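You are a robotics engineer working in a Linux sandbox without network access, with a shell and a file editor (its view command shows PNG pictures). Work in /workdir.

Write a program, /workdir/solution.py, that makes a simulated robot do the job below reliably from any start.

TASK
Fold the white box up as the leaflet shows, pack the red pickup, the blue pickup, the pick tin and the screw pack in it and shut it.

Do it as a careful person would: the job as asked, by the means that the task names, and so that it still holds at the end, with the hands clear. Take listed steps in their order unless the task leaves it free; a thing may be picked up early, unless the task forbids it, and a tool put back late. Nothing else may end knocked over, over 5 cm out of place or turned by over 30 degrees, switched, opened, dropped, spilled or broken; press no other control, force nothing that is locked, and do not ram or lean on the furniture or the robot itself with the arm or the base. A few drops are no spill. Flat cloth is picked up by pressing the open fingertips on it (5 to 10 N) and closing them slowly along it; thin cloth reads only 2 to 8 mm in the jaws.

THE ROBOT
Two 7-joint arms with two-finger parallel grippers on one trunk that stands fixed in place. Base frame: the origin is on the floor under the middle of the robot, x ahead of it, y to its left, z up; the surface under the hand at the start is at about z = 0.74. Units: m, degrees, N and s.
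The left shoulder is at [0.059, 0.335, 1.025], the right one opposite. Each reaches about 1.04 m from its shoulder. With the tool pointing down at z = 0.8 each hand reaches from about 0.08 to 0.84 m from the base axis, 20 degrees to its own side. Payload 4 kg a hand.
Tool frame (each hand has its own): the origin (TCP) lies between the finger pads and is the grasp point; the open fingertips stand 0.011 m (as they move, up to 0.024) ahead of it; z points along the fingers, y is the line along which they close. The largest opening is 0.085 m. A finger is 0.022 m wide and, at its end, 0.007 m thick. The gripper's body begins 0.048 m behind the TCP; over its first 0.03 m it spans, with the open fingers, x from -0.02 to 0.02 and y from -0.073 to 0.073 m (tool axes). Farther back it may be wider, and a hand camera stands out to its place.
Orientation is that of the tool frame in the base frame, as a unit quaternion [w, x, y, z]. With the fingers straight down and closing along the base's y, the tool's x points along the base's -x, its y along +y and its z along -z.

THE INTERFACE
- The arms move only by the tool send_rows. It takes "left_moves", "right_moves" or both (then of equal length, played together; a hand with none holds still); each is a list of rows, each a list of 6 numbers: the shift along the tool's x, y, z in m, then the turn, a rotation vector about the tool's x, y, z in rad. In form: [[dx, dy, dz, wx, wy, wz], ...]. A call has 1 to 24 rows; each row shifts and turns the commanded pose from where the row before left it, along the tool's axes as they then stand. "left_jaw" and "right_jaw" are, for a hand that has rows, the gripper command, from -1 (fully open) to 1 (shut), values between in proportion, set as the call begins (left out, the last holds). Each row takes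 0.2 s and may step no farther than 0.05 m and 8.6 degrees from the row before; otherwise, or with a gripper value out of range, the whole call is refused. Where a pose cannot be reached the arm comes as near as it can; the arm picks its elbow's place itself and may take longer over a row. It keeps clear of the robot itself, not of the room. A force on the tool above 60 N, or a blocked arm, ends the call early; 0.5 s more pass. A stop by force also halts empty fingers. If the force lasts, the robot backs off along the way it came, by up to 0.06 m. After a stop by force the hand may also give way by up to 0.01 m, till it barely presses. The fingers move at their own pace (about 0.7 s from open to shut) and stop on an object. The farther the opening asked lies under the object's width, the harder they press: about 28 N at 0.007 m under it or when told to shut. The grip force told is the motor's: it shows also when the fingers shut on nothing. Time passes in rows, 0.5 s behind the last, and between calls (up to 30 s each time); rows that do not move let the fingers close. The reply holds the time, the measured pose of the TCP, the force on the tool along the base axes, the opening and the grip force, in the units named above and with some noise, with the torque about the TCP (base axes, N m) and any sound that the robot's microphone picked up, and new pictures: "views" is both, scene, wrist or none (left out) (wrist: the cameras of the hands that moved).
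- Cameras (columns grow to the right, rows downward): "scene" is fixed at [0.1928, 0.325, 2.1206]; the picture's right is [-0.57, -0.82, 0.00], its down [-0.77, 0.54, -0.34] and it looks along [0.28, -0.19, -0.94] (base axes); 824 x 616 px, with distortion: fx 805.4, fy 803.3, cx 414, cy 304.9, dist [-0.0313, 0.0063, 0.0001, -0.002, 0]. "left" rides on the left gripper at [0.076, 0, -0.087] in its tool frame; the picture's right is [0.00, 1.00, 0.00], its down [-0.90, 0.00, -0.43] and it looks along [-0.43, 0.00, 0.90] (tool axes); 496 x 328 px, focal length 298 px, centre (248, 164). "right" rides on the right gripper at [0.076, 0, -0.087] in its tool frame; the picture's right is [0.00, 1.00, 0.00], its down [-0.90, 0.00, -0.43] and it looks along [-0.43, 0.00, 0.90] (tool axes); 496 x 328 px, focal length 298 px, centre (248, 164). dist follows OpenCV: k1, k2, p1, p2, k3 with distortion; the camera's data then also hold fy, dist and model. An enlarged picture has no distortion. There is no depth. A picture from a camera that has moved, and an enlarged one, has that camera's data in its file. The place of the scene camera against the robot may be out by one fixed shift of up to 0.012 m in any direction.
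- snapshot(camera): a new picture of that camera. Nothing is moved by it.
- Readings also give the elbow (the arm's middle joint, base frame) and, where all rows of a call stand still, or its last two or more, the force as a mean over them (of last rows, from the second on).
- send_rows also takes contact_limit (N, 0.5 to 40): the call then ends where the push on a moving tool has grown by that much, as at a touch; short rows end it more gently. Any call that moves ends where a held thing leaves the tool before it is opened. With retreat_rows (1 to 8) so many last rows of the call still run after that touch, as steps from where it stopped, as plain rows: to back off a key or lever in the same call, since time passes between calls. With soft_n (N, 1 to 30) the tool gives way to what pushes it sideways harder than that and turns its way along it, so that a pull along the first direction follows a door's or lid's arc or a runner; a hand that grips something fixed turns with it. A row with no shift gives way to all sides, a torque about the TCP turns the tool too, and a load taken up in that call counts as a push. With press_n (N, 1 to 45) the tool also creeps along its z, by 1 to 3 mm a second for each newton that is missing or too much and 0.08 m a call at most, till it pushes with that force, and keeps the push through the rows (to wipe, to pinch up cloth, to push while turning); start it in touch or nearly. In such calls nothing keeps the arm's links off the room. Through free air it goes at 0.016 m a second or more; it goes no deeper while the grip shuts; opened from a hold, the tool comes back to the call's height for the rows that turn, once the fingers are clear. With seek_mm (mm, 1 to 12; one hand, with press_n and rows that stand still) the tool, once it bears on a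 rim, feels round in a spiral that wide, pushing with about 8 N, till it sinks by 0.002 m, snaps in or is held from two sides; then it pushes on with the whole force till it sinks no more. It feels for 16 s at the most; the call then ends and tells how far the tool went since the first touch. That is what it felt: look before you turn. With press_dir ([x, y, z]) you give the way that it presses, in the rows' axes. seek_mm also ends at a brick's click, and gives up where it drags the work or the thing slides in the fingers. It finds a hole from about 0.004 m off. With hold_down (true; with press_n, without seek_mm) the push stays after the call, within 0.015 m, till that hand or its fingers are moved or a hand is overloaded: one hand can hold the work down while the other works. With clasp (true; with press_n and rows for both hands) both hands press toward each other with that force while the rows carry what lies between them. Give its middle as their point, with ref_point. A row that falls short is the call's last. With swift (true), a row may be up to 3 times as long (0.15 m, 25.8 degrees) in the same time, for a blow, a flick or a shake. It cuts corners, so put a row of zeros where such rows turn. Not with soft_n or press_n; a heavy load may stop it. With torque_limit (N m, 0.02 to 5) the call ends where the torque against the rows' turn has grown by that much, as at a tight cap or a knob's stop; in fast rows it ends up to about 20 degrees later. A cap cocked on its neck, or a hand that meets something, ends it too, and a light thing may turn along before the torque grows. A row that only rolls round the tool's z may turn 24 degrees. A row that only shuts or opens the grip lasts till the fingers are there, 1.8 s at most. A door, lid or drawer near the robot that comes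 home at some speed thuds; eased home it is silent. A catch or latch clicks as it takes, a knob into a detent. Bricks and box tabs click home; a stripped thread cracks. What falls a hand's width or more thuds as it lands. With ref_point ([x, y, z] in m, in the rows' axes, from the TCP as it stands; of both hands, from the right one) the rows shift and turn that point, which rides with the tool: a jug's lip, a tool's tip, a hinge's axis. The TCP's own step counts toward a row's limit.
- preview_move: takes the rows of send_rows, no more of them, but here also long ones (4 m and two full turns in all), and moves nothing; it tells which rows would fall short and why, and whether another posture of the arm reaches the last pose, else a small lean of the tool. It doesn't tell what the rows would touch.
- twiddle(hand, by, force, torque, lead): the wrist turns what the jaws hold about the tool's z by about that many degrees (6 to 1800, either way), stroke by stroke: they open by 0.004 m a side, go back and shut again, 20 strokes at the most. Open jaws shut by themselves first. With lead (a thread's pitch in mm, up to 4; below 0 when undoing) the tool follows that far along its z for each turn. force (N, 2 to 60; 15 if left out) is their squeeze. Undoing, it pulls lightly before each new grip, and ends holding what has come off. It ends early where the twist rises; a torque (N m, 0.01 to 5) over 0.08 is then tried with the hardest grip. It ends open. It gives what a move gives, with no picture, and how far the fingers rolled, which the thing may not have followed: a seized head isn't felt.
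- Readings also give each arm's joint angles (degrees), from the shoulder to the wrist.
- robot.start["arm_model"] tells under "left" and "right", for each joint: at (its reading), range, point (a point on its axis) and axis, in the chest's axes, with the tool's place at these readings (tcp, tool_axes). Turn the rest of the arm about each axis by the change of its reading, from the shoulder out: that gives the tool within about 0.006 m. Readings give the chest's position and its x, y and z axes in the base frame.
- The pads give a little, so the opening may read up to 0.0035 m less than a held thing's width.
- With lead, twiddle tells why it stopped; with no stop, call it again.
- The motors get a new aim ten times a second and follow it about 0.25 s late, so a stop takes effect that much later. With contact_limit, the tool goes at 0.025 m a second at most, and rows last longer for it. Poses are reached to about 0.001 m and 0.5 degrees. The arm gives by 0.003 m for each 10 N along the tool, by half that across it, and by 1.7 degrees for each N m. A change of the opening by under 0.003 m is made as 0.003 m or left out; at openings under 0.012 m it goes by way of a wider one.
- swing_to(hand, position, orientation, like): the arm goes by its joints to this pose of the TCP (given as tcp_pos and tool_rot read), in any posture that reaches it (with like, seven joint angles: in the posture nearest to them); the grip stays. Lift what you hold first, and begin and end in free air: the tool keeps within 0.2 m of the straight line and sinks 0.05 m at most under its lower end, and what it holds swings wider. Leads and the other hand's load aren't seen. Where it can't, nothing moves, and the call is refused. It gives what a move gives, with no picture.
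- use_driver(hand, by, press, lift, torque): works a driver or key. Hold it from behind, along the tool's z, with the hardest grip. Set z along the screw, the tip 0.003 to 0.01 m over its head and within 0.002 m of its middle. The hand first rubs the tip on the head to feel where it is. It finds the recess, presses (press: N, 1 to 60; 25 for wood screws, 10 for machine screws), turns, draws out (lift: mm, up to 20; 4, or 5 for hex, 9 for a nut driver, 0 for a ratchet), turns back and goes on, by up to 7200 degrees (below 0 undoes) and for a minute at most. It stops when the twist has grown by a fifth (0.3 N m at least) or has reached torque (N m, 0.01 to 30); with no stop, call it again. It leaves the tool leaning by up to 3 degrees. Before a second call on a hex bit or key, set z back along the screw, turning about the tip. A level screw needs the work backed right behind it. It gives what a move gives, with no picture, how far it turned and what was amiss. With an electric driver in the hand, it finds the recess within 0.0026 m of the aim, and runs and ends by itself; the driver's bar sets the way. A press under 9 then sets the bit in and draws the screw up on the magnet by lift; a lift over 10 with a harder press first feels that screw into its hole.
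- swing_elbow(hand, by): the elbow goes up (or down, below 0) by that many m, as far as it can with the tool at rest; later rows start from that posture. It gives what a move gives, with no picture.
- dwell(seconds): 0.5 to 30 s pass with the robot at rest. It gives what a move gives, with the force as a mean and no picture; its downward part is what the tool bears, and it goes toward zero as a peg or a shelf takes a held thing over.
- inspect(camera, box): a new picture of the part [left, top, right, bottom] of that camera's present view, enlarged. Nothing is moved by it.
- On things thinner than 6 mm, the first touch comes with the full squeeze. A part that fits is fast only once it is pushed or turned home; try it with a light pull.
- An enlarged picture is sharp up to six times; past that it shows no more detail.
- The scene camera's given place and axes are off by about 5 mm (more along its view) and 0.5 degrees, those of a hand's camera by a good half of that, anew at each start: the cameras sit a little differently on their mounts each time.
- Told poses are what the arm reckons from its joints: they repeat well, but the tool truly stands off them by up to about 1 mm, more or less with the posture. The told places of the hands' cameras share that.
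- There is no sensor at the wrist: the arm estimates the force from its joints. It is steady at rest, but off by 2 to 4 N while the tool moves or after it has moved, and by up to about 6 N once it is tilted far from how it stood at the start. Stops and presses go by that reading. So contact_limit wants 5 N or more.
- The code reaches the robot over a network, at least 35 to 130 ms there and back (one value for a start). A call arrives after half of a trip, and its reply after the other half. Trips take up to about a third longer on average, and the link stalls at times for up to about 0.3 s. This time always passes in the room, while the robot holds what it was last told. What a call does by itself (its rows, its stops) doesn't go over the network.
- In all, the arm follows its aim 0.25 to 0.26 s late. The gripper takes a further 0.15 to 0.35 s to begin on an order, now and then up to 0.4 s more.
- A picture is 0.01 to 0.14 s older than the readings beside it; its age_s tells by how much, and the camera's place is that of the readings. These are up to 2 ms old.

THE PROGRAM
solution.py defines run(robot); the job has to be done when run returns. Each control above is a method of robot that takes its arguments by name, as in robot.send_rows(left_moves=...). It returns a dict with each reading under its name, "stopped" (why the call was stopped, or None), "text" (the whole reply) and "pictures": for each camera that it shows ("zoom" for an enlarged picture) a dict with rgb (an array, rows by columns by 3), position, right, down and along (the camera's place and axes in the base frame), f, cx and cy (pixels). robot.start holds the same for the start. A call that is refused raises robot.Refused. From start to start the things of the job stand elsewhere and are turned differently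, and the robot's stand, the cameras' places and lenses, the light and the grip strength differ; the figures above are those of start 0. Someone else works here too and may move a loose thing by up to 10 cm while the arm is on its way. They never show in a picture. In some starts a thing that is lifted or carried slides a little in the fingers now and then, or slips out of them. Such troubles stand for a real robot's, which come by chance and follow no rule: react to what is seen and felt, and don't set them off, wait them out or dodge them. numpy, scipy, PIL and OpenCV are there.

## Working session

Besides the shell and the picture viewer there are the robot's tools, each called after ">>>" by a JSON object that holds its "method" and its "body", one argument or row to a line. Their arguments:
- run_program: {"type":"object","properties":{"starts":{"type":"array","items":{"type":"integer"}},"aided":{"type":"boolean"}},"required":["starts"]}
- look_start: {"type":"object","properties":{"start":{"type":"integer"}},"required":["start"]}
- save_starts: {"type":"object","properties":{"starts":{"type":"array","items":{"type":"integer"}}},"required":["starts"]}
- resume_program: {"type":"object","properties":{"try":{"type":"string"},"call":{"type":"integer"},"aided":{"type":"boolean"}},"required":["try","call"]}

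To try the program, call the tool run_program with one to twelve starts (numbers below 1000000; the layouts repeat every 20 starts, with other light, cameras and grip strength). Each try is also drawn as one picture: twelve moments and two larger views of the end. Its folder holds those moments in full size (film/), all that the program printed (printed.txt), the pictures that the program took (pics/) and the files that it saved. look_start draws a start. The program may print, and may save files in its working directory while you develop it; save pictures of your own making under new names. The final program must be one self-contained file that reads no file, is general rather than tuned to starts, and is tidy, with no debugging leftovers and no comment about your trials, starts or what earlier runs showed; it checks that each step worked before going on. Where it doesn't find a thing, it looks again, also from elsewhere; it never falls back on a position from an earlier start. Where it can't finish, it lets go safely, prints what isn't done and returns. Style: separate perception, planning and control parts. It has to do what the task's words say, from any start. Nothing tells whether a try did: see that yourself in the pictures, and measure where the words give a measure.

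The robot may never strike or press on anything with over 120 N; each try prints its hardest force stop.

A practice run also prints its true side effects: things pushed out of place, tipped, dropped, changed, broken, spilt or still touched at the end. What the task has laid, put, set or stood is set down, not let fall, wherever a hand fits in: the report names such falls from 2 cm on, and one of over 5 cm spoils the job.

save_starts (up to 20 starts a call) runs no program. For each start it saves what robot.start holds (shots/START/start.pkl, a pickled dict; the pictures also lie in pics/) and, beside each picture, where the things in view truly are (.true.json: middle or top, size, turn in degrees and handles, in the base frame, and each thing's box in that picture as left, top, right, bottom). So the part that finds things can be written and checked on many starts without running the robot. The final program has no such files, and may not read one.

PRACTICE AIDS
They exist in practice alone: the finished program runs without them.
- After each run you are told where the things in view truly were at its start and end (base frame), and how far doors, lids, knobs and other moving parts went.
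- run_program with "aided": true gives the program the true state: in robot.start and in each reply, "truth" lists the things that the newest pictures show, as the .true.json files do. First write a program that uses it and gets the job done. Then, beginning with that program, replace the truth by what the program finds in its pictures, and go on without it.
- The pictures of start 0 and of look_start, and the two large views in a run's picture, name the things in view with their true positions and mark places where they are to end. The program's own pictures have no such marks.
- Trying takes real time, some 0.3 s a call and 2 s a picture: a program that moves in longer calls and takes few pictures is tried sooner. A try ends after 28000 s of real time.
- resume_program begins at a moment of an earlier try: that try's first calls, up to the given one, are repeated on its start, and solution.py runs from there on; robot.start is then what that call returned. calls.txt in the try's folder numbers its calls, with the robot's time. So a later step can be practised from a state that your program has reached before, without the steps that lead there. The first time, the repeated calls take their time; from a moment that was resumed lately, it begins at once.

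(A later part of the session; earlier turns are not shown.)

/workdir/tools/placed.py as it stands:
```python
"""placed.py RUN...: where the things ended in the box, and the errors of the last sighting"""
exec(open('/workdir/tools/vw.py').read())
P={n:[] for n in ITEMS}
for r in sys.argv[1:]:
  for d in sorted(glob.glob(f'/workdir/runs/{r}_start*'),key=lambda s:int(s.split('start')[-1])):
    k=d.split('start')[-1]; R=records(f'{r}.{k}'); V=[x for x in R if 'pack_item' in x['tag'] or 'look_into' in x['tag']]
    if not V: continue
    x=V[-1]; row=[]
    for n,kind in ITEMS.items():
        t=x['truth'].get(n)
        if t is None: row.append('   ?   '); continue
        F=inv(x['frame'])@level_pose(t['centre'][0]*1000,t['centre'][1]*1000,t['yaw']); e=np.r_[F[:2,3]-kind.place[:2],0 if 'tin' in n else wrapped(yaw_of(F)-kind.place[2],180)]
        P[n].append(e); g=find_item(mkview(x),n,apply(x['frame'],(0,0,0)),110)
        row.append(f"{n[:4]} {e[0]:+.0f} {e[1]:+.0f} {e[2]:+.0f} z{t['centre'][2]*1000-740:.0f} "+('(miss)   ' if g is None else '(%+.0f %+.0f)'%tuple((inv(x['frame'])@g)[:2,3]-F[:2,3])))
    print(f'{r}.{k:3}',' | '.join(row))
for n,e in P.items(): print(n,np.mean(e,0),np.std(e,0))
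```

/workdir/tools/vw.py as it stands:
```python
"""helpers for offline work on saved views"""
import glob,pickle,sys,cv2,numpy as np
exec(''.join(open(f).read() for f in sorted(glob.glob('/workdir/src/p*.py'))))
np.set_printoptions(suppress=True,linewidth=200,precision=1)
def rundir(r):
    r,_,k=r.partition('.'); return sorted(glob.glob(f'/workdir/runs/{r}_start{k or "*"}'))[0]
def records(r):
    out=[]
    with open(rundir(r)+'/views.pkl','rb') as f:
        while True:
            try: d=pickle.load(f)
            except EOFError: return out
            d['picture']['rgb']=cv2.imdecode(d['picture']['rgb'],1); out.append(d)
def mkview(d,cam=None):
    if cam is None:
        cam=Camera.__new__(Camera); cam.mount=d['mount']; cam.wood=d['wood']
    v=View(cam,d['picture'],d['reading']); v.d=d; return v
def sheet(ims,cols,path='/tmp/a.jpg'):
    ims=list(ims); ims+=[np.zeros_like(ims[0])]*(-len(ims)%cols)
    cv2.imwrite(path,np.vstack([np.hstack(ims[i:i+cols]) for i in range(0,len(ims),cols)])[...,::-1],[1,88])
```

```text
truly, at the start (base frame, m): white box middle [0.508, 0.177, 0.741], turned 19.0 degrees; red pickup middle [0.423, -0.226, 0.75], turned 80.0 degrees; white box inside top [0.507, 0.179, 0.743], turned 19.0 degrees; blue pickup middle [0.439, -0.124, 0.75], turned 17.0 degrees; pick tin middle [0.535, -0.248, 0.749], turned -123.0 degrees; screw pack middle [0.547, -0.089, 0.749], turned 134.0 degrees; white box front wall middle [0.541, 0.082, 0.741], turned to -0.0 degrees (shut 90.0, open 0.0); white box wall top middle [0.55, 0.056, 0.741], turned to -0.0 degrees (shut 90.0, open 0.0); white box right side middle [0.613, 0.213, 0.741], turned to 0.0 degrees (shut 90.0, open 0.0); cream dome knob middle [0.51, -0.325, 0.749], turned 90.0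 degrees; white box left side middle [0.403, 0.141, 0.741], turned to 0.0 degrees (shut 90.0, open 0.0); white box back wall middle [0.475, 0.272, 0.741], turned to -0.0 degrees (shut 90.0, open 0.0); white box inner wall middle [0.559, 0.031, 0.741], turned to 0.0 degrees (shut 90.0, open 0.0); white box right front ear middle [0.646, 0.116, 0.741], turned to -0.0 degrees (shut 90.0, open 0.0); cream dome knob middle [0.58, -0.325, 0.749], turned 90.0 degrees; white box left front ear middle [0.437, 0.044, 0.741], turned to -0.0 degrees (shut 90.0, open 0.0)
truly, at the end (base frame, m): white box middle [0.474, 0.103, 0.741], turned 0.0 degrees; white box inside top [0.474, 0.104, 0.743], turned 0.0 degrees; blue pickup middle [0.444, 0.078, 0.753], turned -180.0 degrees; screw pack middle [0.525, 0.076, 0.752], turned 90.0 degrees; white box wall top middle [0.474, 0.029, 0.79], turned to 79.6 degrees (shut 90.0, open 0.0); white box front wall middle [0.474, 0.026, 0.766], turned to 89.5 degrees (shut 90.0, open 0.0); white box lid flap middle [0.474, 0.038, 0.773], turned to 88.0 degrees (shut 90.0, open 0.0); white box inner wall middle [0.474, 0.033, 0.767], turned to 99.4 degrees (shut 90.0, open 0.0); white box lid middle [0.474, 0.11, 0.791], turned to 91.5 degrees (shut 90.0, open 0.0); white box right lid wing middle [0.557, 0.107, 0.773], turned to 87.6 degrees (shut 90.0, open 0.0); white box left lid wing middle [0.391, 0.106, 0.773], turned to 87.8 degrees (shut 90.0, open 0.0); white box left side middle [0.387, 0.102, 0.766], turned to 89.9 degrees (shut 90.0, open 0.0); white box right side middle [0.561, 0.103, 0.766], turned to 89.1 degrees (shut 90.0, open 0.0); white box back wall middle [0.473, 0.181, 0.766], turned to 87.3 degrees (shut 90.0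, open 0.0); white box right back ear middle [0.533, 0.177, 0.766], turned to 89.4 degrees (shut 90.0, open 0.0); white box left back ear middle [0.414, 0.176, 0.766], turned to 89.4 degrees (shut 90.0, open 0.0)
truly, parts that move: white box front wall turns from 90 (shut) to 0 (open) degrees: -0 at the start, -0 to 90.6 on the way, 89.5 at the end; white box wall top turns from 90 (shut) to 0 (open) degrees: -0 at the start, -0 to 81.4 on the way, 79.6 at the end; white box right side turns from 90 (shut) to 0 (open) degrees: 0 at the start, 0 to 136.1 on the way, 89.1 at the end; white box left side turns from 90 (shut) to 0 (open) degrees: 0 at the start, 0 to 135.5 on the way, 89.9 at the end; white box back wall turns from 90 (shut) to 0 (open) degrees: -0 at the start, -1.4 to 90.5 on the way, 87.3 at the end; white box inner wall turns from 90 (shut) to 0 (open) degrees: 0 at the start, 0 to 123.5 on the way, 99.4 at the end; white box right front ear turns from 90 (shut) to 0 (open) degrees: -0 at the start, -3.3 to 138 on the way, 89.6 at the end; white box left front ear turns from 90 (shut) to 0 (open) degrees: -0 at the start, -2.3 to 136.4 on the way, 89.6 at the end
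DONE

start 24: the program ran to its end; ended at 843 s after 392 calls; force stops 0; side effects: none; picture: runs/068_start24/film.png
truly, at the start (base frame, m): white box middle [0.397, 0.057, 0.741], turned -8.0 degrees; red pickup middle [0.342, -0.267, 0.75], turned -172.0 degrees; white box inside top [0.398, 0.059, 0.743], turned -8.0 degrees; blue pickup middle [0.539, -0.16, 0.75], turned 22.0 degrees; pick tin middle [0.442, -0.179, 0.749], turned 175.0 degrees; screw pack middle [0.543, -0.259, 0.749], turned -70.0 degrees; cream dome knob middle [0.48, -0.325, 0.749], turned 90.0 degrees; cream dome knob middle [0.41, -0.325, 0.749], turned 90.0 degrees; cream dome knob middle [0.55, -0.325, 0.749], turned 90.0 degrees; control pot middle [0.459, -0.388, 0.756], turned -102.0 degrees; control pot middle [0.529, -0.39, 0.756], turned -85.0 degrees; control pot middle [0.389, -0.391, 0.756], turned -82.0 degrees; white box back wall middle [0.412, 0.157, 0.741], turned to -0.0 degrees (shut 90.0, open 0.0); jack socket middle [0.595, -0.39, 0.755], turned -96.0 degrees; white box right back ear middle [0.521, 0.14, 0.741], turned to 0.0 degrees (shut 90.0, open 0.0); white box right side middle [0.507, 0.041, 0.741], turned to 0.0 degrees (shut 90.0, open 0.0)
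truly, at the end (base frame, m): white box middle [0.449, 0.058, 0.741], turned 0.0 degrees; red pickup middle [0.418, 0.088, 0.753], turned -1.0 degrees; white box inside top [0.449, 0.059, 0.743], turned 0.0 degrees; blue pickup middle [0.416, 0.03, 0.753], turned 179.0 degrees; pick tin middle [0.496, 0.091, 0.752], turned -133.0 degrees; white box wall top middle [0.448, -0.016, 0.79], turned to 79.3 degrees (shut 90.0, open 0.0); white box front wall middle [0.448, -0.019, 0.766], turned to 89.5 degrees (shut 90.0, open 0.0); white box lid flap middle [0.448, -0.008, 0.772], turned to 87.5 degrees (shut 90.0, open 0.0); white box inner wall middle [0.448, -0.012, 0.767], turned to 99.7 degrees (shut 90.0, open 0.0); white box lid middle [0.449, 0.065, 0.79], turned to 92.0 degrees (shut 90.0, open 0.0); white box left lid wing middle [0.366, 0.062, 0.772], turned to 87.8 degrees (shut 90.0, open 0.0); white box left side middle [0.362, 0.058, 0.766], turned to 89.9 degrees (shut 90.0, open 0.0); white box right lid wing middle [0.531, 0.061, 0.772], turned to 87.6 degrees (shut 90.0, open 0.0); white box right side middle [0.536, 0.057, 0.766], turned to 89.1 degrees (shut 90.0, open 0.0); cream dome knob middle [0.41, -0.325, 0.749], turned 90.0 degrees; white box back wall middle [0.449, 0.135, 0.766], turned to 87.3 degrees (shut 90.0, open 0.0)
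truly, parts that move: white box back wall turns from 90 (shut) to 0 (open) degrees: -0 at the start, -1.4 to 90.5 on the way, 87.3 at the end; white box right back ear turns from 90 (shut) to 0 (open) degrees: 0 at the start, -6.4 to 144.3 on the way, 89.5 at the end; white box right side turns from 90 (shut) to 0 (open) degrees: 0 at the start, 0 to 137.6 on the way, 89.1 at the end; white box inner wall turns from 90 (shut) to 0 (open) degrees: 0 at the start, 0 to 112.3 on the way, 99.7 at the end; white box lid turns from 90 (shut) to 0 (open) degrees: 0 at the start, -0.7 to 92 on the way, 92 at the end; white box right front ear turns from 90 (shut) to 0 (open) degrees: -0 at the start, -6.4 to 135 on the way, 89.6 at the end; white box left lid wing turns from 90 (shut) to 0 (open) degrees: 0 at the start, -0.2 to 103.2 on the way, 87.8 at the end; white box lid flap turns from 90 (shut) to 0 (open) degrees: 0 at the start, -0.4 to 107.3 on the way, 87.5 at the end
Trying again to pack the things: row 1 steps farther than a row can; nothing moved.
DONE

start 25: the program ran to its end; ended at 850 s after 409 calls; force stops 0; side effects: none; picture: runs/068_start25/film.png
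truly, at the start (base frame, m): white box middle [0.53, 0.274, 0.741], turned 0.0 degrees; red pickup middle [0.53, 0.039, 0.75], turned -81.0 degrees; white box inside top [0.53, 0.276, 0.743], turned 0.0 degrees; blue pickup middle [0.701, -0.074, 0.75], turned -3.0 degrees; pick tin middle [0.559, -0.083, 0.749], turned 23.0 degrees; screw pack middle [0.675, 0.052, 0.749], turned -117.0 degrees; white box back wall middle [0.53, 0.375, 0.741], turned to -0.0 degrees (shut 90.0, open 0.0); white box lid middle [0.53, 0.47, 0.741], turned to 0.0 degrees (shut 90.0, open 0.0); white box left back ear middle [0.419, 0.375, 0.741], turned to 0.0 degrees (shut 90.0, open 0.0); white box left lid wing middle [0.43, 0.474, 0.741], turned to 0.0 degrees (shut 90.0, open 0.0); white box right back ear middle [0.64, 0.374, 0.741], turned to 0.0 degrees (shut 90.0, open 0.0); white box right lid wing middle [0.63, 0.473, 0.741], turned to 0.0 degrees (shut 90.0, open 0.0); white box lid flap middle [0.53, 0.561, 0.741], turned to 0.0 degrees (shut 90.0, open 0.0); white box left side middle [0.419, 0.274, 0.741], turned to -0.0 degrees (shut 90.0, open 0.0); white box right side middle [0.64, 0.274, 0.741], turned to 0.0 degrees (shut 90.0, open 0.0); cream dome knob middle [0.56, -0.175, 0.749], turned 90.0 degrees
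truly, at the end (base frame, m): white box middle [0.501, 0.125, 0.741], turned -1.0 degrees; red pickup middle [0.472, 0.155, 0.753], turned -1.0 degrees; white box inside top [0.501, 0.127, 0.743], turned -1.0 degrees; blue pickup middle [0.471, 0.098, 0.753], turned 179.0 degrees; pick tin middle [0.549, 0.157, 0.752], turned 81.0 degrees; screw pack middle [0.551, 0.095, 0.752], turned -91.0 degrees; white box wall top middle [0.5, 0.051, 0.79], turned to 80.5 degrees (shut 90.0, open 0.0); white box front wall middle [0.5, 0.048, 0.766], turned to 89.5 degrees (shut 90.0, open 0.0); white box lid flap middle [0.5, 0.06, 0.772], turned to 87.7 degrees (shut 90.0, open 0.0); white box inner wall middle [0.5, 0.055, 0.767], turned to 98.5 degrees (shut 90.0, open 0.0); white box lid middle [0.501, 0.132, 0.791], turned to 91.8 degrees (shut 90.0, open 0.0); white box left lid wing middle [0.418, 0.13, 0.772], turned to 87.8 degrees (shut 90.0, open 0.0); white box right lid wing middle [0.583, 0.128, 0.772], turned to 87.6 degrees (shut 90.0, open 0.0); white box left side middle [0.414, 0.126, 0.766], turned to 89.9 degrees (shut 90.0, open 0.0); white box right side middle [0.587, 0.124, 0.766], turned to 89.1 degrees (shut 90.0, open 0.0); cream dome knob middle [0.63, -0.175, 0.749], turned 90.0 degrees
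truly, parts that move: white box back wall turns from 90 (shut) to 0 (open) degrees: -0 at the start, -1.3 to 90.5 on the way, 87.3 at the end; white box lid turns from 90 (shut) to 0 (open) degrees: 0 at the start, -0.7 to 91.8 on the way, 91.8 at the end; white box left back ear turns from 90 (shut) to 0 (open) degrees: 0 at the start, -1.6 to 144.6 on the way, 89.4 at the end; white box left lid wing turns from 90 (shut) to 0 (open) degrees: 0 at the start, -0.1 to 104.1 on the way, 87.8 at the end; white box right back ear turns from 90 (shut) to 0 (open) degrees: 0 at the start, -4.9 to 145.4 on the way, 89.5 at the end; white box right lid wing turns from 90 (shut) to 0 (open) degrees: 0 at the start, 0 to 103.3 on the way, 87.6 at the end; white box lid flap turns from 90 (shut) to 0 (open) degrees: 0 at the start, -0.6 to 107 on the way, 87.7 at the end; white box left side turns from 90 (shut) to 0 (open) degrees: -0 at the start, -0 to 135.1 on the way, 89.9 at the end
DONE

start 26: the program ran to its end; ended at 799 s after 383 calls; force stops 0; side effects: none; picture: runs/068_start26/film.png
truly, at the start (base frame, m): white box middle [0.358, 0.239, 0.741], turned -28.0 degrees; red pickup middle [0.265, -0.052, 0.75], turned -155.0 degrees; white box inside top [0.359, 0.241, 0.743], turned -28.0 degrees; blue pickup middle [0.529, 0.086, 0.75], turned 66.0 degrees; pick tin middle [0.461, -0.154, 0.749], turned 137.0 degrees; screw pack middle [0.371, -0.046, 0.749], turned -180.0 degrees; box leaflet middle [0.69, 0.197, 0.873], turned -90.0 degrees; white box right back ear middle [0.502, 0.277, 0.741], turned to 0.0 degrees (shut 90.0, open 0.0); white box right lid wing middle [0.539, 0.369, 0.741], turned to 0.0 degrees (shut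 90.0, open 0.0); cream dome knob middle [0.5, -0.225, 0.749], turned 90.0 degrees; white box back wall middle [0.405, 0.328, 0.741], turned to -0.0 degrees (shut 90.0, open 0.0); white box lid middle [0.449, 0.413, 0.741], turned to 0.0 degrees (shut 90.0, open 0.0); white box right side middle [0.456, 0.188, 0.741], turned to 0.0 degrees (shut 90.0, open 0.0); cream dome knob middle [0.43, -0.225, 0.749], turned 90.0 degrees; jack socket middle [0.545, -0.29, 0.755], turned -96.0 degrees; white box lid flap middle [0.491, 0.494, 0.741], turned to 0.0 degrees (shut 90.0, open 0.0)
truly, at the end (base frame, m): white box middle [0.388, 0.215, 0.741], turned 1.0 degrees; red pickup middle [0.357, 0.244, 0.753], turned 1.0 degrees; white box inside top [0.388, 0.216, 0.743], turned 1.0 degrees; blue pickup middle [0.358, 0.189, 0.753], turned -179.0 degrees; screw pack middle [0.437, 0.193, 0.752], turned 92.0 degrees; white box wall top middle [0.389, 0.141, 0.79], turned to 79.9 degrees (shut 90.0, open 0.0); white box front wall middle [0.39, 0.138, 0.766], turned to 89.5 degrees (shut 90.0, open 0.0); white box inner wall middle [0.389, 0.145, 0.767], turned to 99.1 degrees (shut 90.0, open 0.0); white box lid flap middle [0.389, 0.149, 0.77], turned to 87.0 degrees (shut 90.0, open 0.0); white box lid middle [0.388, 0.222, 0.789], turned to 92.6 degrees (shut 90.0, open 0.0); white box right lid wing middle [0.471, 0.22, 0.771], turned to 87.6 degrees (shut 90.0, open 0.0); white box left lid wing middle [0.305, 0.217, 0.771], turned to 87.8 degrees (shut 90.0, open 0.0); white box right side middle [0.475, 0.216, 0.766], turned to 89.2 degrees (shut 90.0, open 0.0); white box left side middle [0.302, 0.213, 0.766], turned to 90.0 degrees (shut 90.0, open 0.0); white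 box back wall middle [0.387, 0.292, 0.766], turned to 87.4 degrees (shut 90.0, open 0.0); white box right back ear middle [0.447, 0.289, 0.766], turned to 89.6 degrees (shut 90.0, open 0.0)
truly, parts that move: white box right back ear turns from 90 (shut) to 0 (open) degrees: 0 at the start, -8.1 to 144.2 on the way, 89.6 at the end; white box right lid wing turns from 90 (shut) to 0 (open) degrees: 0 at the start, -0.2 to 103.4 on the way, 87.6 at the end; white box back wall turns from 90 (shut) to 0 (open) degrees: -0 at the start, -1.5 to 90.5 on the way, 87.4 at the end; white box lid turns from 90 (shut) to 0 (open) degrees: 0 at the start, -0.6 to 92.6 on the way, 92.6 at the end; white box right side turns from 90 (shut) to 0 (open) degrees: 0 at the start, 0 to 138.4 on the way, 89.2 at the end; white box lid flap turns from 90 (shut) to 0 (open) degrees: 0 at the start, -0.9 to 107.3 on the way, 87 at the end; white box right front ear turns from 90 (shut) to 0 (open) degrees: -0 at the start, -8.2 to 133.6 on the way, 89.6 at the end; white box front wall turns from 90 (shut) to 0 (open) degrees: -0 at the start, -0 to 90.5 on the way, 89.5 at the end
DONE

start 27: the program ran to its end; ended at 948 s after 459 calls; force stops 0; side effects: none; picture: runs/068_start27/film.png
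truly, at the start (base frame, m): white box middle [0.539, 0.189, 0.741], turned 7.0 degrees; red pickup middle [0.572, -0.117, 0.75], turned 95.0 degrees; white box inside top [0.539, 0.191, 0.743], turned 7.0 degrees; blue pickup middle [0.49, -0.074, 0.75], turned 50.0 degrees; pick tin middle [0.669, -0.053, 0.749], turned 131.0 degrees; screw pack middle [0.779, -0.075, 0.749], turned -13.0 degrees; cream dome knob middle [0.51, -0.225, 0.749], turned 90.0 degrees; cream dome knob middle [0.58, -0.225, 0.749], turned 90.0 degrees; control pot middle [0.489, -0.291, 0.756], turned -82.0 degrees; control pot middle [0.559, -0.288, 0.756], turned -102.0 degrees; white box back wall middle [0.528, 0.289, 0.741], turned to -0.0 degrees (shut 90.0, open 0.0); white box lid middle [0.517, 0.384, 0.741], turned to 0.0 degrees (shut 90.0, open 0.0); cream dome knob middle [0.65, -0.225, 0.749], turned 90.0 degrees; white box right back ear middle [0.638, 0.302, 0.741], turned to 0.0 degrees (shut 90.0, open 0.0); white box right lid wing middle [0.616, 0.399, 0.741], turned to 0.0 degrees (shut 90.0, open 0.0); control pot middle [0.629, -0.29, 0.756], turned -85.0 degrees
truly, at the end (base frame, m): white box middle [0.483, 0.117, 0.741], turned 0.0 degrees; red pickup middle [0.452, 0.147, 0.753], turned -180.0 degrees; white box inside top [0.483, 0.119, 0.743], turned 0.0 degrees; blue pickup middle [0.452, 0.089, 0.753], turned -180.0 degrees; pick tin middle [0.527, 0.151, 0.752], turned -169.0 degrees; white box wall top middle [0.483, 0.044, 0.79], turned to 79.4 degrees (shut 90.0, open 0.0); white box front wall middle [0.483, 0.041, 0.766], turned to 89.5 degrees (shut 90.0, open 0.0); white box inner wall middle [0.483, 0.048, 0.767], turned to 99.6 degrees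 (shut 90.0, open 0.0); white box lid flap middle [0.483, 0.052, 0.768], turned to 86.4 degrees (shut 90.0, open 0.0); white box lid middle [0.483, 0.124, 0.789], turned to 93.3 degrees (shut 90.0, open 0.0); white box right lid wing middle [0.566, 0.122, 0.77], turned to 87.7 degrees (shut 90.0, open 0.0); white box right side middle [0.57, 0.117, 0.766], turned to 89.3 degrees (shut 90.0, open 0.0); white box left lid wing middle [0.401, 0.122, 0.77], turned to 87.8 degrees (shut 90.0, open 0.0); white box left side middle [0.397, 0.117, 0.766], turned to 89.9 degrees (shut 90.0, open 0.0); control pot middle [0.489, -0.291, 0.756], turned -82.0 degrees; cream dome knob middle [0.65, -0.225, 0.749], turned 90.0 degrees
truly, parts that move: white box back wall turns from 90 (shut) to 0 (open) degrees: -0 at the start, -1.4 to 90.4 on the way, 87.5 at the end; white box lid turns from 90 (shut) to 0 (open) degrees: 0 at the start, -0.5 to 93.3 on the way, 93.3 at the end; white box right back ear turns from 90 (shut) to 0 (open) degrees: 0 at the start, -5.6 to 144.9 on the way, 89.8 at the end; white box right lid wing turns from 90 (shut) to 0 (open) degrees: 0 at the start, -0.3 to 102.9 on the way, 87.7 at the end; white box inner wall turns from 90 (shut) to 0 (open) degrees: 0 at the start, 0 to 110.5 on the way, 99.6 at the end; white box left back ear turns from 90 (shut) to 0 (open) degrees: 0 at the start, 0 to 148.3 on the way, 89.4 at the end; white box wall top turns from 90 (shut) to 0 (open) degrees: -0 at the start, -0 to 92.1 on the way, 79.4 at the end; white box left side turns from 90 (shut) to 0 (open) degrees: 0 at the start, 0 to 131.7 on the way, 89.9 at the end
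Trying again to raise the back wall and fold the wings and the tuck flap: the left hand has no hold on the lid.
Trying again to pack the things: row 1 steps farther than a row can; nothing moved.
DONE

start 28: the program ran to its end; ended at 886 s after 434 calls; force stops 0; side effects: none; picture: runs/068_start28/film.png
truly, at the start (base frame, m): white box middle [0.58, 0.283, 0.741], turned 2.0 degrees; red pickup middle [0.467, -0.093, 0.75], turned -2.0 degrees; white box inside top [0.58, 0.285, 0.743], turned 2.0 degrees; blue pickup middle [0.488, 0.034, 0.75], turned 166.0 degrees; pick tin middle [0.587, -0.133, 0.749], turned 105.0 degrees; screw pack middle [0.765, -0.072, 0.749], turned 144.0 degrees; white box left back ear middle [0.466, 0.379, 0.741], turned to 0.0 degrees (shut 90.0, open 0.0); white box back wall middle [0.576, 0.384, 0.741], turned to -0.0 degrees (shut 90.0, open 0.0); cream dome knob middle [0.51, -0.225, 0.749], turned 90.0 degrees; white box left side middle [0.469, 0.279, 0.741], turned to 0.0 degrees (shut 90.0, open 0.0); cream dome knob middle [0.58, -0.225, 0.749], turned 90.0 degrees; white box left lid wing middle [0.472, 0.478, 0.741], turned to 0.0 degrees (shut 90.0, open 0.0); white box lid middle [0.572, 0.479, 0.741], turned to 0.0 degrees (shut 90.0, open 0.0); control pot middle [0.489, -0.291, 0.756], turned -82.0 degrees; control pot middle [0.559, -0.289, 0.756], turned -102.0 degrees; cream dome knob middle [0.65, -0.225, 0.749], turned 90.0 degrees
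truly, at the end (base frame, m): white box middle [0.475, 0.134, 0.741], turned 1.0 degrees; red pickup middle [0.445, 0.165, 0.753], turned -179.0 degrees; white box inside top [0.475, 0.135, 0.743], turned 1.0 degrees; blue pickup middle [0.444, 0.11, 0.753], turned -179.0 degrees; pick tin middle [0.522, 0.17, 0.752], turned 166.0 degrees; white box wall top middle [0.476, 0.06, 0.79], turned to 78.9 degrees (shut 90.0, open 0.0); white box front wall middle [0.476, 0.057, 0.766], turned to 89.5 degrees (shut 90.0, open 0.0); white box inner wall middle [0.476, 0.064, 0.767], turned to 100.1 degrees (shut 90.0, open 0.0); white box lid flap middle [0.476, 0.068, 0.771], turned to 87.2 degrees (shut 90.0, open 0.0); white box lid middle [0.475, 0.141, 0.79], turned to 92.4 degrees (shut 90.0, open 0.0); white box left lid wing middle [0.392, 0.137, 0.772], turned to 87.7 degrees (shut 90.0, open 0.0); white box right lid wing middle [0.558, 0.139, 0.772], turned to 87.6 degrees (shut 90.0, open 0.0); white box left side middle [0.389, 0.132, 0.766], turned to 89.6 degrees (shut 90.0, open 0.0); white box right side middle [0.562, 0.135, 0.766], turned to 89.2 degrees (shut 90.0, open 0.0); cream dome knob middle [0.51, -0.225, 0.749], turned 90.0 degrees; cream dome knob middle [0.58, -0.225, 0.749], turned 90.0 degrees
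truly, parts that move: white box left back ear turns from 90 (shut) to 0 (open) degrees: 0 at the start, 0 to 147.2 on the way, 89.4 at the end; white box back wall turns from 90 (shut) to 0 (open) degrees: -0 at the start, -1.4 to 90.5 on the way, 87.3 at the end; white box left side turns from 90 (shut) to 0 (open) degrees: 0 at the start, 0 to 131.4 on the way, 89.6 at the end; white box left lid wing turns from 90 (shut) to 0 (open) degrees: 0 at the start, 0 to 103.4 on the way, 87.7 at the end; white box lid turns from 90 (shut) to 0 (open) degrees: 0 at the start, -0.6 to 92.4 on the way, 92.4 at the end; white box left front ear turns from 90 (shut) to 0 (open) degrees: -0 at the start, -0 to 136.5 on the way, 89.6 at the end; white box front wall turns from 90 (shut) to 0 (open) degrees: -0 at the start, -0 to 91.5 on the way, 89.5 at the end; white box wall top turns from 90 (shut) to 0 (open) degrees: -0 at the start, -0 to 80.7 on the way, 78.9 at the end
DONE

start 29: the program ran to its end; ended at 860 s after 417 calls; force stops 0; side effects: none; picture: runs/068_start29/film.png
truly, at the start (base frame, m): white box middle [0.486, 0.24, 0.741], turned -8.0 degrees; red pickup middle [0.382, -0.205, 0.75], turned 162.0 degrees; white box inside top [0.486, 0.242, 0.743], turned -8.0 degrees; blue pickup middle [0.513, -0.035, 0.75], turned -171.0 degrees; pick tin middle [0.482, -0.123, 0.749], turned 72.0 degrees; screw pack middle [0.58, -0.162, 0.749], turned 37.0 degrees; cream dome knob middle [0.53, -0.225, 0.749], turned 90.0 degrees; cream dome knob middle [0.46, -0.225, 0.749], turned 90.0 degrees; white box front wall middle [0.472, 0.14, 0.741], turned to -0.0 degrees (shut 90.0, open 0.0); control pot middle [0.509, -0.288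, 0.756], turned -102.0 degrees; control pot middle [0.439, -0.291, 0.756], turned -82.0 degrees; white box right side middle [0.596, 0.225, 0.741], turned to 0.0 degrees (shut 90.0, open 0.0); white box wall top middle [0.469, 0.113, 0.741], turned to -0.0 degrees (shut 90.0, open 0.0); cream dome knob middle [0.6, -0.225, 0.749], turned 90.0 degrees; white box right front ear middle [0.582, 0.124, 0.741], turned to -0.0 degrees (shut 90.0, open 0.0); control pot middle [0.579, -0.29, 0.756], turned -85.0 degrees
truly, at the end (base frame, m): white box middle [0.455, 0.118, 0.741], turned 0.0 degrees; red pickup middle [0.424, 0.149, 0.753], turned 180.0 degrees; white box inside top [0.455, 0.12, 0.743], turned 0.0 degrees; blue pickup middle [0.421, 0.09, 0.753], turned 0.0 degrees; pick tin middle [0.5, 0.152, 0.752], turned 153.0 degrees; white box wall top middle [0.454, 0.045, 0.79], turned to 79.8 degrees (shut 90.0, open 0.0); white box front wall middle [0.454, 0.042, 0.766], turned to 89.5 degrees (shut 90.0, open 0.0); white box lid flap middle [0.454, 0.053, 0.772], turned to 87.8 degrees (shut 90.0, open 0.0); white box inner wall middle [0.454, 0.049, 0.767], turned to 99.2 degrees (shut 90.0, open 0.0); white box lid middle [0.455, 0.126, 0.791], turned to 91.7 degrees (shut 90.0, open 0.0); cream dome knob middle [0.46, -0.225, 0.749], turned 90.0 degrees; white box left lid wing middle [0.372, 0.123, 0.773], turned to 87.7 degrees (shut 90.0, open 0.0); white box right lid wing middle [0.538, 0.122, 0.773], turned to 87.6 degrees (shut 90.0, open 0.0); white box left side middle [0.368, 0.119, 0.766], turned to 89.7 degrees (shut 90.0, open 0.0); white box right side middle [0.542, 0.118, 0.766], turned to 89.1 degrees (shut 90.0, open 0.0); cream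 dome knob middle [0.53, -0.225, 0.749], turned 90.0 degrees
truly, parts that move: white box front wall turns from 90 (shut) to 0 (open) degrees: -0 at the start, -0 to 90.5 on the way, 89.5 at the end; white box right side turns from 90 (shut) to 0 (open) degrees: 0 at the start, 0 to 137.9 on the way, 89.1 at the end; white box wall top turns from 90 (shut) to 0 (open) degrees: -0 at the start, -0 to 96.3 on the way, 79.8 at the end; white box right front ear turns from 90 (shut) to 0 (open) degrees: -0 at the start, -7 to 134.7 on the way, 89.6 at the end; white box left side turns from 90 (shut) to 0 (open) degrees: 0 at the start, 0 to 134.2 on the way, 89.7 at the end; white box left front ear turns from 90 (shut) to 0 (open) degrees: -0 at the start, -0.1 to 135.6 on the way, 89.6 at the end; white box left back ear turns from 90 (shut) to 0 (open) degrees: 0 at the start, -0.1 to 145.8 on the way, 89.4 at the end; white box back wall turns from 90 (shut) to 0 (open) degrees: -0 at the start, -1.4 to 90.5 on the way, 87.3 at the end
Trying again to pack the things: row 1 steps farther than a row can; nothing moved.
DONE

start 30: the program ran to its end; ended at 810 s after 377 calls; force stops 0; side effects: none; picture: runs/068_start30/film.png
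truly, at the start (base frame, m): white box middle [0.445, 0.199, 0.741], turned 16.0 degrees; red pickup middle [0.409, -0.089, 0.75], turned 177.0 degrees; white box inside top [0.444, 0.201, 0.743], turned 16.0 degrees; blue pickup middle [0.434, -0.202, 0.75], turned -147.0 degrees; pick tin middle [0.542, -0.13, 0.749], turned -173.0 degrees; screw pack middle [0.564, -0.033, 0.749], turned -79.0 degrees; cream dome knob middle [0.53, -0.275, 0.749], turned 90.0 degrees; cream dome knob middle [0.46, -0.275, 0.749], turned 90.0 degrees; cream dome knob middle [0.6, -0.275, 0.749], turned 90.0 degrees; control pot middle [0.509, -0.338, 0.756], turned -102.0 degrees; control pot middle [0.439, -0.341, 0.756], turned -82.0 degrees; control pot middle [0.579, -0.34, 0.756], turned -85.0 degrees; jack socket middle [0.645, -0.34, 0.755], turned -96.0 degrees; white box back wall middle [0.418, 0.297, 0.741], turned to -0.0 degrees (shut 90.0, open 0.0); white box right back ear middle [0.524, 0.326, 0.741], turned to 0.0 degrees (shut 90.0, open 0.0); white box right side middle [0.551, 0.229, 0.741], turned to 0.0 degrees (shut 90.0, open 0.0)
truly, at the end (base frame, m): white box middle [0.453, 0.119, 0.741], turned 0.0 degrees; red pickup middle [0.42, 0.149, 0.753], turned -180.0 degrees; white box inside top [0.453, 0.121, 0.743], turned 0.0 degrees; pick tin middle [0.499, 0.153, 0.752], turned -113.0 degrees; screw pack middle [0.502, 0.092, 0.752], turned -90.0 degrees; white box wall top middle [0.453, 0.045, 0.79], turned to 79.9 degrees (shut 90.0, open 0.0); white box front wall middle [0.453, 0.042, 0.766], turned to 89.5 degrees (shut 90.0, open 0.0); white box lid flap middle [0.453, 0.054, 0.772], turned to 87.5 degrees (shut 90.0, open 0.0); white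 box inner wall middle [0.453, 0.049, 0.767], turned to 99.2 degrees (shut 90.0, open 0.0); white box lid middle [0.453, 0.126, 0.79], turned to 92.0 degrees (shut 90.0, open 0.0); white box left lid wing middle [0.37, 0.123, 0.772], turned to 87.7 degrees (shut 90.0, open 0.0); white box right lid wing middle [0.536, 0.123, 0.772], turned to 87.6 degrees (shut 90.0, open 0.0); white box left side middle [0.367, 0.119, 0.766], turned to 89.6 degrees (shut 90.0, open 0.0); white box right side middle [0.54, 0.119, 0.766], turned to 89.1 degrees (shut 90.0, open 0.0); cream dome knob middle [0.46, -0.275, 0.749], turned 90.0 degrees; white box back wall middle [0.453, 0.197, 0.766], turned to 87.3 degrees (shut 90.0, open 0.0)
truly, parts that move: white box back wall turns from 90 (shut) to 0 (open) degrees: -0 at the start, -1.4 to 90.5 on the way, 87.3 at the end; white box right back ear turns from 90 (shut) to 0 (open) degrees: 0 at the start, -4.6 to 144.2 on the way, 89.5 at the end; white box right side turns from 90 (shut) to 0 (open) degrees: 0 at the start, 0 to 136.7 on the way, 89.1 at the end; white box left side turns from 90 (shut) to 0 (open) degrees: 0 at the start, 0 to 136.1 on the way, 89.6 at the end; white box left back ear turns from 90 (shut) to 0 (open) degrees: 0 at the start, -3.2 to 147.4 on the way, 89.4 at the end; white box front wall turns from 90 (shut) to 0 (open) degrees: -0 at the start, -0 to 90.5 on the way, 89.5 at the end; white box lid turns from 90 (shut) to 0 (open) degrees: -0 at the start, -0.7 to 92 on the way, 92 at the end; white box left lid wing turns from 90 (shut) to 0 (open) degrees: 0 at the start, 0 to 103 on the way, 87.7 at the end
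DONE

start 31: the program ran to its end; ended at 610 s after 273 calls; force stops 0; side effects: none; picture: runs/068_start31/film.png
truly, at the start (base frame, m): white box middle [0.57, 0.101, 0.741], turned -23.0 degrees; red pickup middle [0.458, -0.26, 0.75], turned 90.0 degrees; white box inside top [0.57, 0.103, 0.743], turned -23.0 degrees; blue pickup middle [0.654, -0.153, 0.75], turned -153.0 degrees; pick tin middle [0.852, -0.205, 0.749], turned 76.0 degrees; screw pack middle [0.655, -0.247, 0.749], turned -163.0 degrees; white box left side middle [0.468, 0.144, 0.741], turned to 0.0 degrees (shut 90.0, open 0.0); white box left back ear middle [0.507, 0.236, 0.741], turned to 0.0 degrees (shut 90.0, open 0.0); white box back wall middle [0.609, 0.194, 0.741], turned to -0.0 degrees (shut 90.0, open 0.0); white box left front ear middle [0.428, 0.049, 0.741], turned to -0.0 degrees (shut 90.0, open 0.0); white box front wall middle [0.531, 0.008, 0.741], turned to -0.0 degrees (shut 90.0, open 0.0); white box left lid wing middle [0.554, 0.324, 0.741], turned to 0.0 degrees (shut 90.0, open 0.0); white box lid middle [0.646, 0.282, 0.741], turned to 0.0 degrees (shut 90.0, open 0.0); white box wall top middle [0.52, -0.017, 0.741], turned to -0.0 degrees (shut 90.0, open 0.0); white box right side middle [0.672, 0.058, 0.741], turned to 0.0 degrees (shut 90.0, open 0.0); white box right back ear middle [0.71, 0.151, 0.741], turned to 0.0 degrees (shut 90.0, open 0.0)
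truly, at the end (base frame, m): white box middle [0.604, 0.101, 0.742], turned -4.0 degrees; red pickup middle [0.458, -0.26, 0.75], turned 90.0 degrees; white box inside top [0.604, 0.103, 0.743], turned -4.0 degrees; blue pickup middle [0.654, -0.153, 0.75], turned -153.0 degrees; pick tin middle [0.852, -0.205, 0.749], turned 76.0 degrees; screw pack middle [0.655, -0.247, 0.749], turned -163.0 degrees; white box wall top middle [0.599, 0.028, 0.79], turned to 81.8 degrees (shut 90.0, open 0.0); white box right side middle [0.691, 0.096, 0.766], turned to 88.9 degrees (shut 90.0, open 0.0); white box inner wall middle [0.6, 0.032, 0.767], turned to 97.2 degrees (shut 90.0, open 0.0); white box front wall middle [0.599, 0.025, 0.766], turned to 89.5 degrees (shut 90.0, open 0.0); white box right back ear middle [0.698, 0.196, 0.765], turned to -1.2 degrees (shut 90.0, open 0.0); white box left side middle [0.517, 0.107, 0.766], turned to 88.9 degrees (shut 90.0, open 0.0); white box back wall middle [0.611, 0.202, 0.742], turned to -0.0 degrees (shut 90.0, open 0.0); white box left back ear middle [0.524, 0.207, 0.765], turned to 0.0 degrees (shut 90.0, open 0.0); box leaflet middle [0.896, 0.121, 0.873], turned -88.0 degrees; white box lid middle [0.617, 0.297, 0.741], turned to 0.0 degrees (shut 90.0, open 0.0)
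truly, parts that move: white box left side turns from 90 (shut) to 0 (open) degrees: 0 at the start, 0 to 133.8 on the way, 88.9 at the end; white box left back ear turns from 90 (shut) to 0 (open) degrees: 0 at the start, 0 to 0 on the way, 0 at the end; white box back wall turns from 90 (shut) to 0 (open) degrees: -0 at the start, -0.5 to 0.3 on the way, -0 at the end; white box left front ear turns from 90 (shut) to 0 (open) degrees: -0 at the start, -0.1 to 133.9 on the way, 89.6 at the end; white box front wall turns from 90 (shut) to 0 (open) degrees: -0 at the start, -0 to 90.5 on the way, 89.5 at the end; white box left lid wing turns from 90 (shut) to 0 (open) degrees: 0 at the start, 0 to 0 on the way, 0 at the end; white box lid turns from 90 (shut) to 0 (open) degrees: 0 at the start, -0.1 to 0 on the way, 0 at the end; white box wall top turns from 90 (shut) to 0 (open) degrees: -0 at the start, -0 to 83.5 on the way, 81.8 at the end
Trying again to raise the front wall and lock the inner wall: the left hand cannot follow its path.
FAIL 4 Trouble('the left hand cannot follow its path')
```

```bash
cd /workdir && python3 tools/audit.py 068; python3 tools/placed.py 068
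```

```text
068_start20 extra {'drag_blank': 2, 'fold_side': 3} F {} arms 178 s 315 717 err [1.1 3.4 0.3] drag_blank[10, 1, -4] 319carry:touch 349carry:touch
068_start21 extra {} F {} arms 179 s 316 716 err [0.8 2.4 0.3]
068_start22 extra {'pack': 2, 'take_stock': 1} F {} arms 179 s 319 691 err [0.4 3.  0.2] 152pinch_front:held 268carry:held SAY Trying again to pack the things: row 1 steps farther than a row can; nothing moved. [('pack', 1780), ('achieve', 1422), ('<lambda>', 1780), ('pack_item', 1788), ('stow', 1793), ('carry', 1755), ('
068_start23 extra {'drag_blank': 2} F {'pinch_front': 14} arms 179 s 326 700 err [2.5 5.4 0.4] drag_blank[7, 2, 5]
068_start24 extra {'pack': 2, 'take_stock': 1} F {'fold_front_ears': 43, 'press_tabs_home': 41} arms 183 s 273 695 err [0.8 3.5 0.4] 298carry:held SAY Trying again to pack the things: row 1 steps farther than a row can; nothing moved. [('pack', 1780), ('achieve', 1422), ('<lambda>', 1780), ('pack_item', 1788), ('stow', 1793), ('carry', 1755), ('
068_start25 extra {'drag_blank': 2} F {} arms 174 s 342 716 err [1.1 4.1 0.4] drag_blank[-2, 10, 0] 62carry:touch 193pinch_front:held
068_start26 extra {'drag_blank': 2} F {} arms 180 s 257 704 err [1.1 4.7 0.2] drag_blank[-6, -1, -6]
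068_start27 extra {'fold_side': 3, 'take_stock': 2, 'pack': 2, 'look_into_box': 6} F {} arms 176 s 327 712 err [1.1 3.  0.5] 174pinch_front:held SAY Trying again to raise the back wall and fold the wings and the tuck flap: the left hand has no hold on the lid. [('fold_lid', 1653), ('achieve', 1422), ('<lambda>', 1653), ('fold_lid_part', 1660)] 311carry:held SAY Trying again to pack the things: row 1 steps farther than a row can; nothing moved. [('pack', 1780), ('achieve', 1422), ('<lambda>', 1780), ('pack_item', 1788), ('stow', 1793), ('carry', 1755), (' 340carry:touch 398carry:touch 405lift:touch 412lift:touch
068_start28 extra {'drag_blank': 2, 'look_into_box': 5} F {'press_tabs_home': 38} arms 176 s 319 717 err [2.2 4.3 0.3] drag_blank[7, 10, 0] 197pinch_front:held
068_start29 extra {'fold_side': 3, 'pack': 2, 'take_stock': 1} F {'press_tabs_home': 36} arms 182 s 307 677 err [0.8 3.2 0.3] 323carry:held SAY Trying again to pack the things: row 1 steps farther than a row can; nothing moved. [('pack', 1780), ('achieve', 1422), ('<lambda>', 1780), ('pack_item', 1788), ('stow', 1793), ('carry', 1755), ('
068_start30 extra {'drag_blank': 2} F {} arms 179 s 292 674 err [1.7 4.  0.2] drag_blank[-1, 0, 4] 164pinch_front:held
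068_start31 extra {'drag_blank': 4, 'fold_side': 3, 'take_stock': 1} F {'press_tabs_home': 45} arms 188 s 379 717 err [8.2 2.9 1.9] drag_blank[6, 1, -9] drag_blank[4, 1, -4] drag_blank[3, 1, -3] take_stock[-4, -4, -3] SAY Trying again to raise the front wall and lock the inner wall: the left hand cannot follow its path. [('fold_front', 1575), ('press_tabs_home', 1626), ('move', 1214), ('play', 1955), ('_play', 1297 FAIL 4 Trouble('the left hand cannot follow its path') [('<lambda>', 2036), ('perform', 1900), ('fold_front', 1575), ('press_tabs_home', 1626), ('move', 1214), ('play', 1955), ('_play', 1297)]
068.20  red  -0 -2 -0 z13 (+0 +0) | blue -2 -0 -0 z13 (+1 -1) | pick +1 -1 +0 z12 (+0 +0) | scre -1 +0 -0 z12 (+2 -1)
068.21  red  +1 -1 -0 z13 (-1 -0) | blue -2 -1 +1 z13 (-1 -1) | pick -1 -1 +0 z12 (-1 -0) | scre +0 -4 +1 z12 (-0 -2)
068.22  red  -3 -1 -0 z13 (-1 -1) | blue -3 -3 -0 z13 (-1 -3) | pick -2 -3 +0 z12 (-0 -1) | scre +1 -1 -0 z12 (+1 -2)
068.23  red  +5 +3 +0 z13 (+0 +2) | blue -0 +2 +0 z13 (-1 +2) | pick +3 +3 +0 z12 (+1 +2) | scre +1 +1 +0 z12 (+2 +2)
068.24  red  -1 -0 -0 z13 (-0 -0) | blue -2 -2 -0 z13 (-1 -2) | pick +1 -1 +0 z12 (+0 -1) | scre -0 -2 -0 z12 (+1 -2)
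068.25  red  +1 +0 -0 z13 (-0 +2) | blue +0 -1 -0 z13 (-1 +1) | pick +1 -1 +0 z12 (+1 +2) | scre +1 -2 -0 z12 (+1 +1)
068.26  red  -0 +0 +0 z13 (-1 +1) | blue -1 +1 +0 z13 (-1 +0) | pick -0 +1 +0 z12 (-0 +1) | scre -1 +5 +0 z12 (+1 +0)
068.27  red  -1 +1 +0 z13 (-2 -1) | blue -1 -1 +0 z13 (-1 -3) | pick -2 -0 +0 z12 (+0 -0) | scre +1 -5 +0 z12 (+1 -2)
068.28  red  +0 +2 -0 z13 (-0 +1) | blue -3 +3 -0 z13 (+1 -0) | pick +1 +2 +0 z12 (+0 +1) | scre -1 +0 -0 z12 (+1 +0)
068.29  red  -1 +0 -0 z13 (-2 -0) | blue -3 -3 -0 z13 (-1 -1) | pick -2 +0 +0 z12 (+1 -1) | scre -2 +0 -0 z12 (+1 -2)
068.30  red  -3 +1 -0 z13 (-0 +0) | blue -2 -0 -0 z13 (+1 +0) | pick -0 -1 +0 z12 (+1 +1) | scre -1 +0 -0 z12 (+1 +0)
red pickup [-0.3  0.2 -0.1] [2.1 1.3 0.3]
blue pickup [-1.7 -0.5  0. ] [1.1 1.8 0.3]
pick tin [-0.2 -0.1  0. ] [1.6 1.5 0. ]
screw pack [-0.1 -0.5  0. ] [1.1 2.4 0.3]
```

```bash
cd /workdir && for r in 22 24 27 29; do echo "== $r"; ./ps 068.$r . 150 | grep -E -B3 -A9 'carry:.*held' | grep -v SAY | cut -c1-125; done
```

```text
== 22
265 lift:1738 r [415 -114 4] e[-0 0 0] F[2 -0 2] w60 
266 lift:1739 r [415 -114 5] e[-0 0 1] F[2 -1 3] w38 g18 
267 lift:1740 r [416 -113 37] e[1 1 1] F[2 1 2] w38 g18 
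268 carry:1755 r [427 8 70] e[-0 -0 1] F[1 1 2] w33 STOP row 9 (right hand): the held thing left the tool; the commanded pose
269 carry:1755 r [415 -115 73] e[-0 -1 1] F[1 0 3] w33 
270 carry:1762 r [415 -114 159] e[0 0 2] F[0 -1 0] w33 
271 let_go:1881 l [450 336 260] e[0 -0 0] F[-0 -1 1] w85 
272 let_go:1881 r [415 -114 158] e[-0 0 1] F[0 -0 1] w53 
273 let_go:1883 r [414 -113 209] e[-1 1 2] F[1 0 1] w53 
274 let_go:1884 r [414 -113 208] e[-1 1 1] F[0 0 2] w53 
277 take_stock:1889 l [-20 40 297] e[0 -0 0] F[2 -1 0] w85 
278 take_stock:1889 r [-30 -230 181] e[-0 -0 2] F[1 -0 2] w53 
== 24
295 lift:1738 r [442 -180 3] e[0 0 -0] F[-0 -0 0] w70 
296 lift:1739 r [441 -180 3] e[-0 0 0] F[-0 -0 0] w48 g20 
297 lift:1740 r [442 -180 35] e[0 -0 0] F[2 -1 -0] w48 g19 
298 carry:1755 r [463 -66 70] e[-1 0 1] F[0 0 1] w42 STOP row 5 (right hand): the held thing left the tool; the commanded pos
299 carry:1755 r [440 -180 72] e[-2 0 1] F[2 -2 0] w42 
300 carry:1762 r [440 -179 157] e[-2 0 2] F[1 -1 -2] w42 
301 let_go:1881 l [430 280 259] e[0 0 0] F[-0 1 -3] w85 
302 let_go:1881 r [440 -179 157] e[-2 1 2] F[1 -0 -2] w62 
303 let_go:1883 r [440 -180 207] e[-2 0 2] F[2 -2 1] w62 
304 let_go:1884 r [440 -179 207] e[-2 1 2] F[2 -2 1] w62 
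307 take_stock:1889 l [-20 40 297] e[0 -0 -0] F[-0 2 -3] w85 
308 take_stock:1889 r [-31 -228 181] e[-1 1 1] F[1 1 -0] w62 
== 27
308 lift:1738 r [572 -118 5] e[1 -0 1] F[1 -2 1] w60 
309 lift:1739 r [572 -118 5] e[1 -0 1] F[1 -2 1] w38 g16 
310 lift:1740 r [572 -118 37] e[1 -0 1] F[0 -0 -4] w38 g17 
311 carry:1755 r [547 -62 70] e[1 0 1] F[2 -4 -1] w32 STOP row 4 (right hand): the held thing left the tool; the commanded po
312 carry:1755 r [572 -118 74] e[1 0 2] F[0 -1 -2] w32 
313 carry:1762 r [572 -118 159] e[1 0 2] F[1 -1 -1] w32 
314 let_go:1881 l [461 337 259] e[-0 0 0] F[0 0 0] w85 
315 let_go:1881 r [572 -118 159] e[1 0 2] F[0 -1 -1] w52 
316 let_go:1883 r [571 -118 208] e[0 0 1] F[0 -1 -1] w52 
317 let_go:1884 r [571 -118 208] e[0 0 1] F[0 -1 -1] w52 
320 take_stock:1889 l [-20 39 297] e[0 -0 0] F[-0 0 1] w85 
321 take_stock:1889 r [-30 -230 179] e[-0 0 -0] F[-0 -0 -0] w52 
== 29
320 lift:1738 r [482 -124 4] e[1 1 1] F[1 -3 -1] w70 
321 lift:1739 r [482 -124 4] e[1 1 1] F[1 -2 -1] w48 g17 
322 lift:1740 r [482 -124 36] e[1 1 1] F[0 -2 -1] w48 g17 
323 carry:1755 r [491 15 71] e[-1 0 2] F[1 -1 -2] w43 STOP row 6 (right hand): the held thing left the tool; the commanded po
324 carry:1755 r [481 -124 72] e[-1 0 2] F[1 -2 1] w43 
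325 carry:1762 r [480 -125 158] e[-1 -0 3] F[1 -1 -1] w43 
326 let_go:1881 l [436 339 260] e[0 0 -0] F[2 -0 0] w85 
327 let_go:1881 r [480 -124 158] e[-1 -0 2] F[1 -0 -1] w63 
328 let_go:1883 r [480 -124 208] e[-1 -0 2] F[-1 -2 -2] w63 
329 let_go:1884 r [480 -125 207] e[-1 -0 2] F[-1 -2 -1] w63 
332 take_stock:1889 l [-20 40 297] e[-0 0 0] F[3 -2 -1] w85 
333 take_stock:1889 r [-30 -229 181] e[-0 0 2] F[1 -2 1] w63 
```

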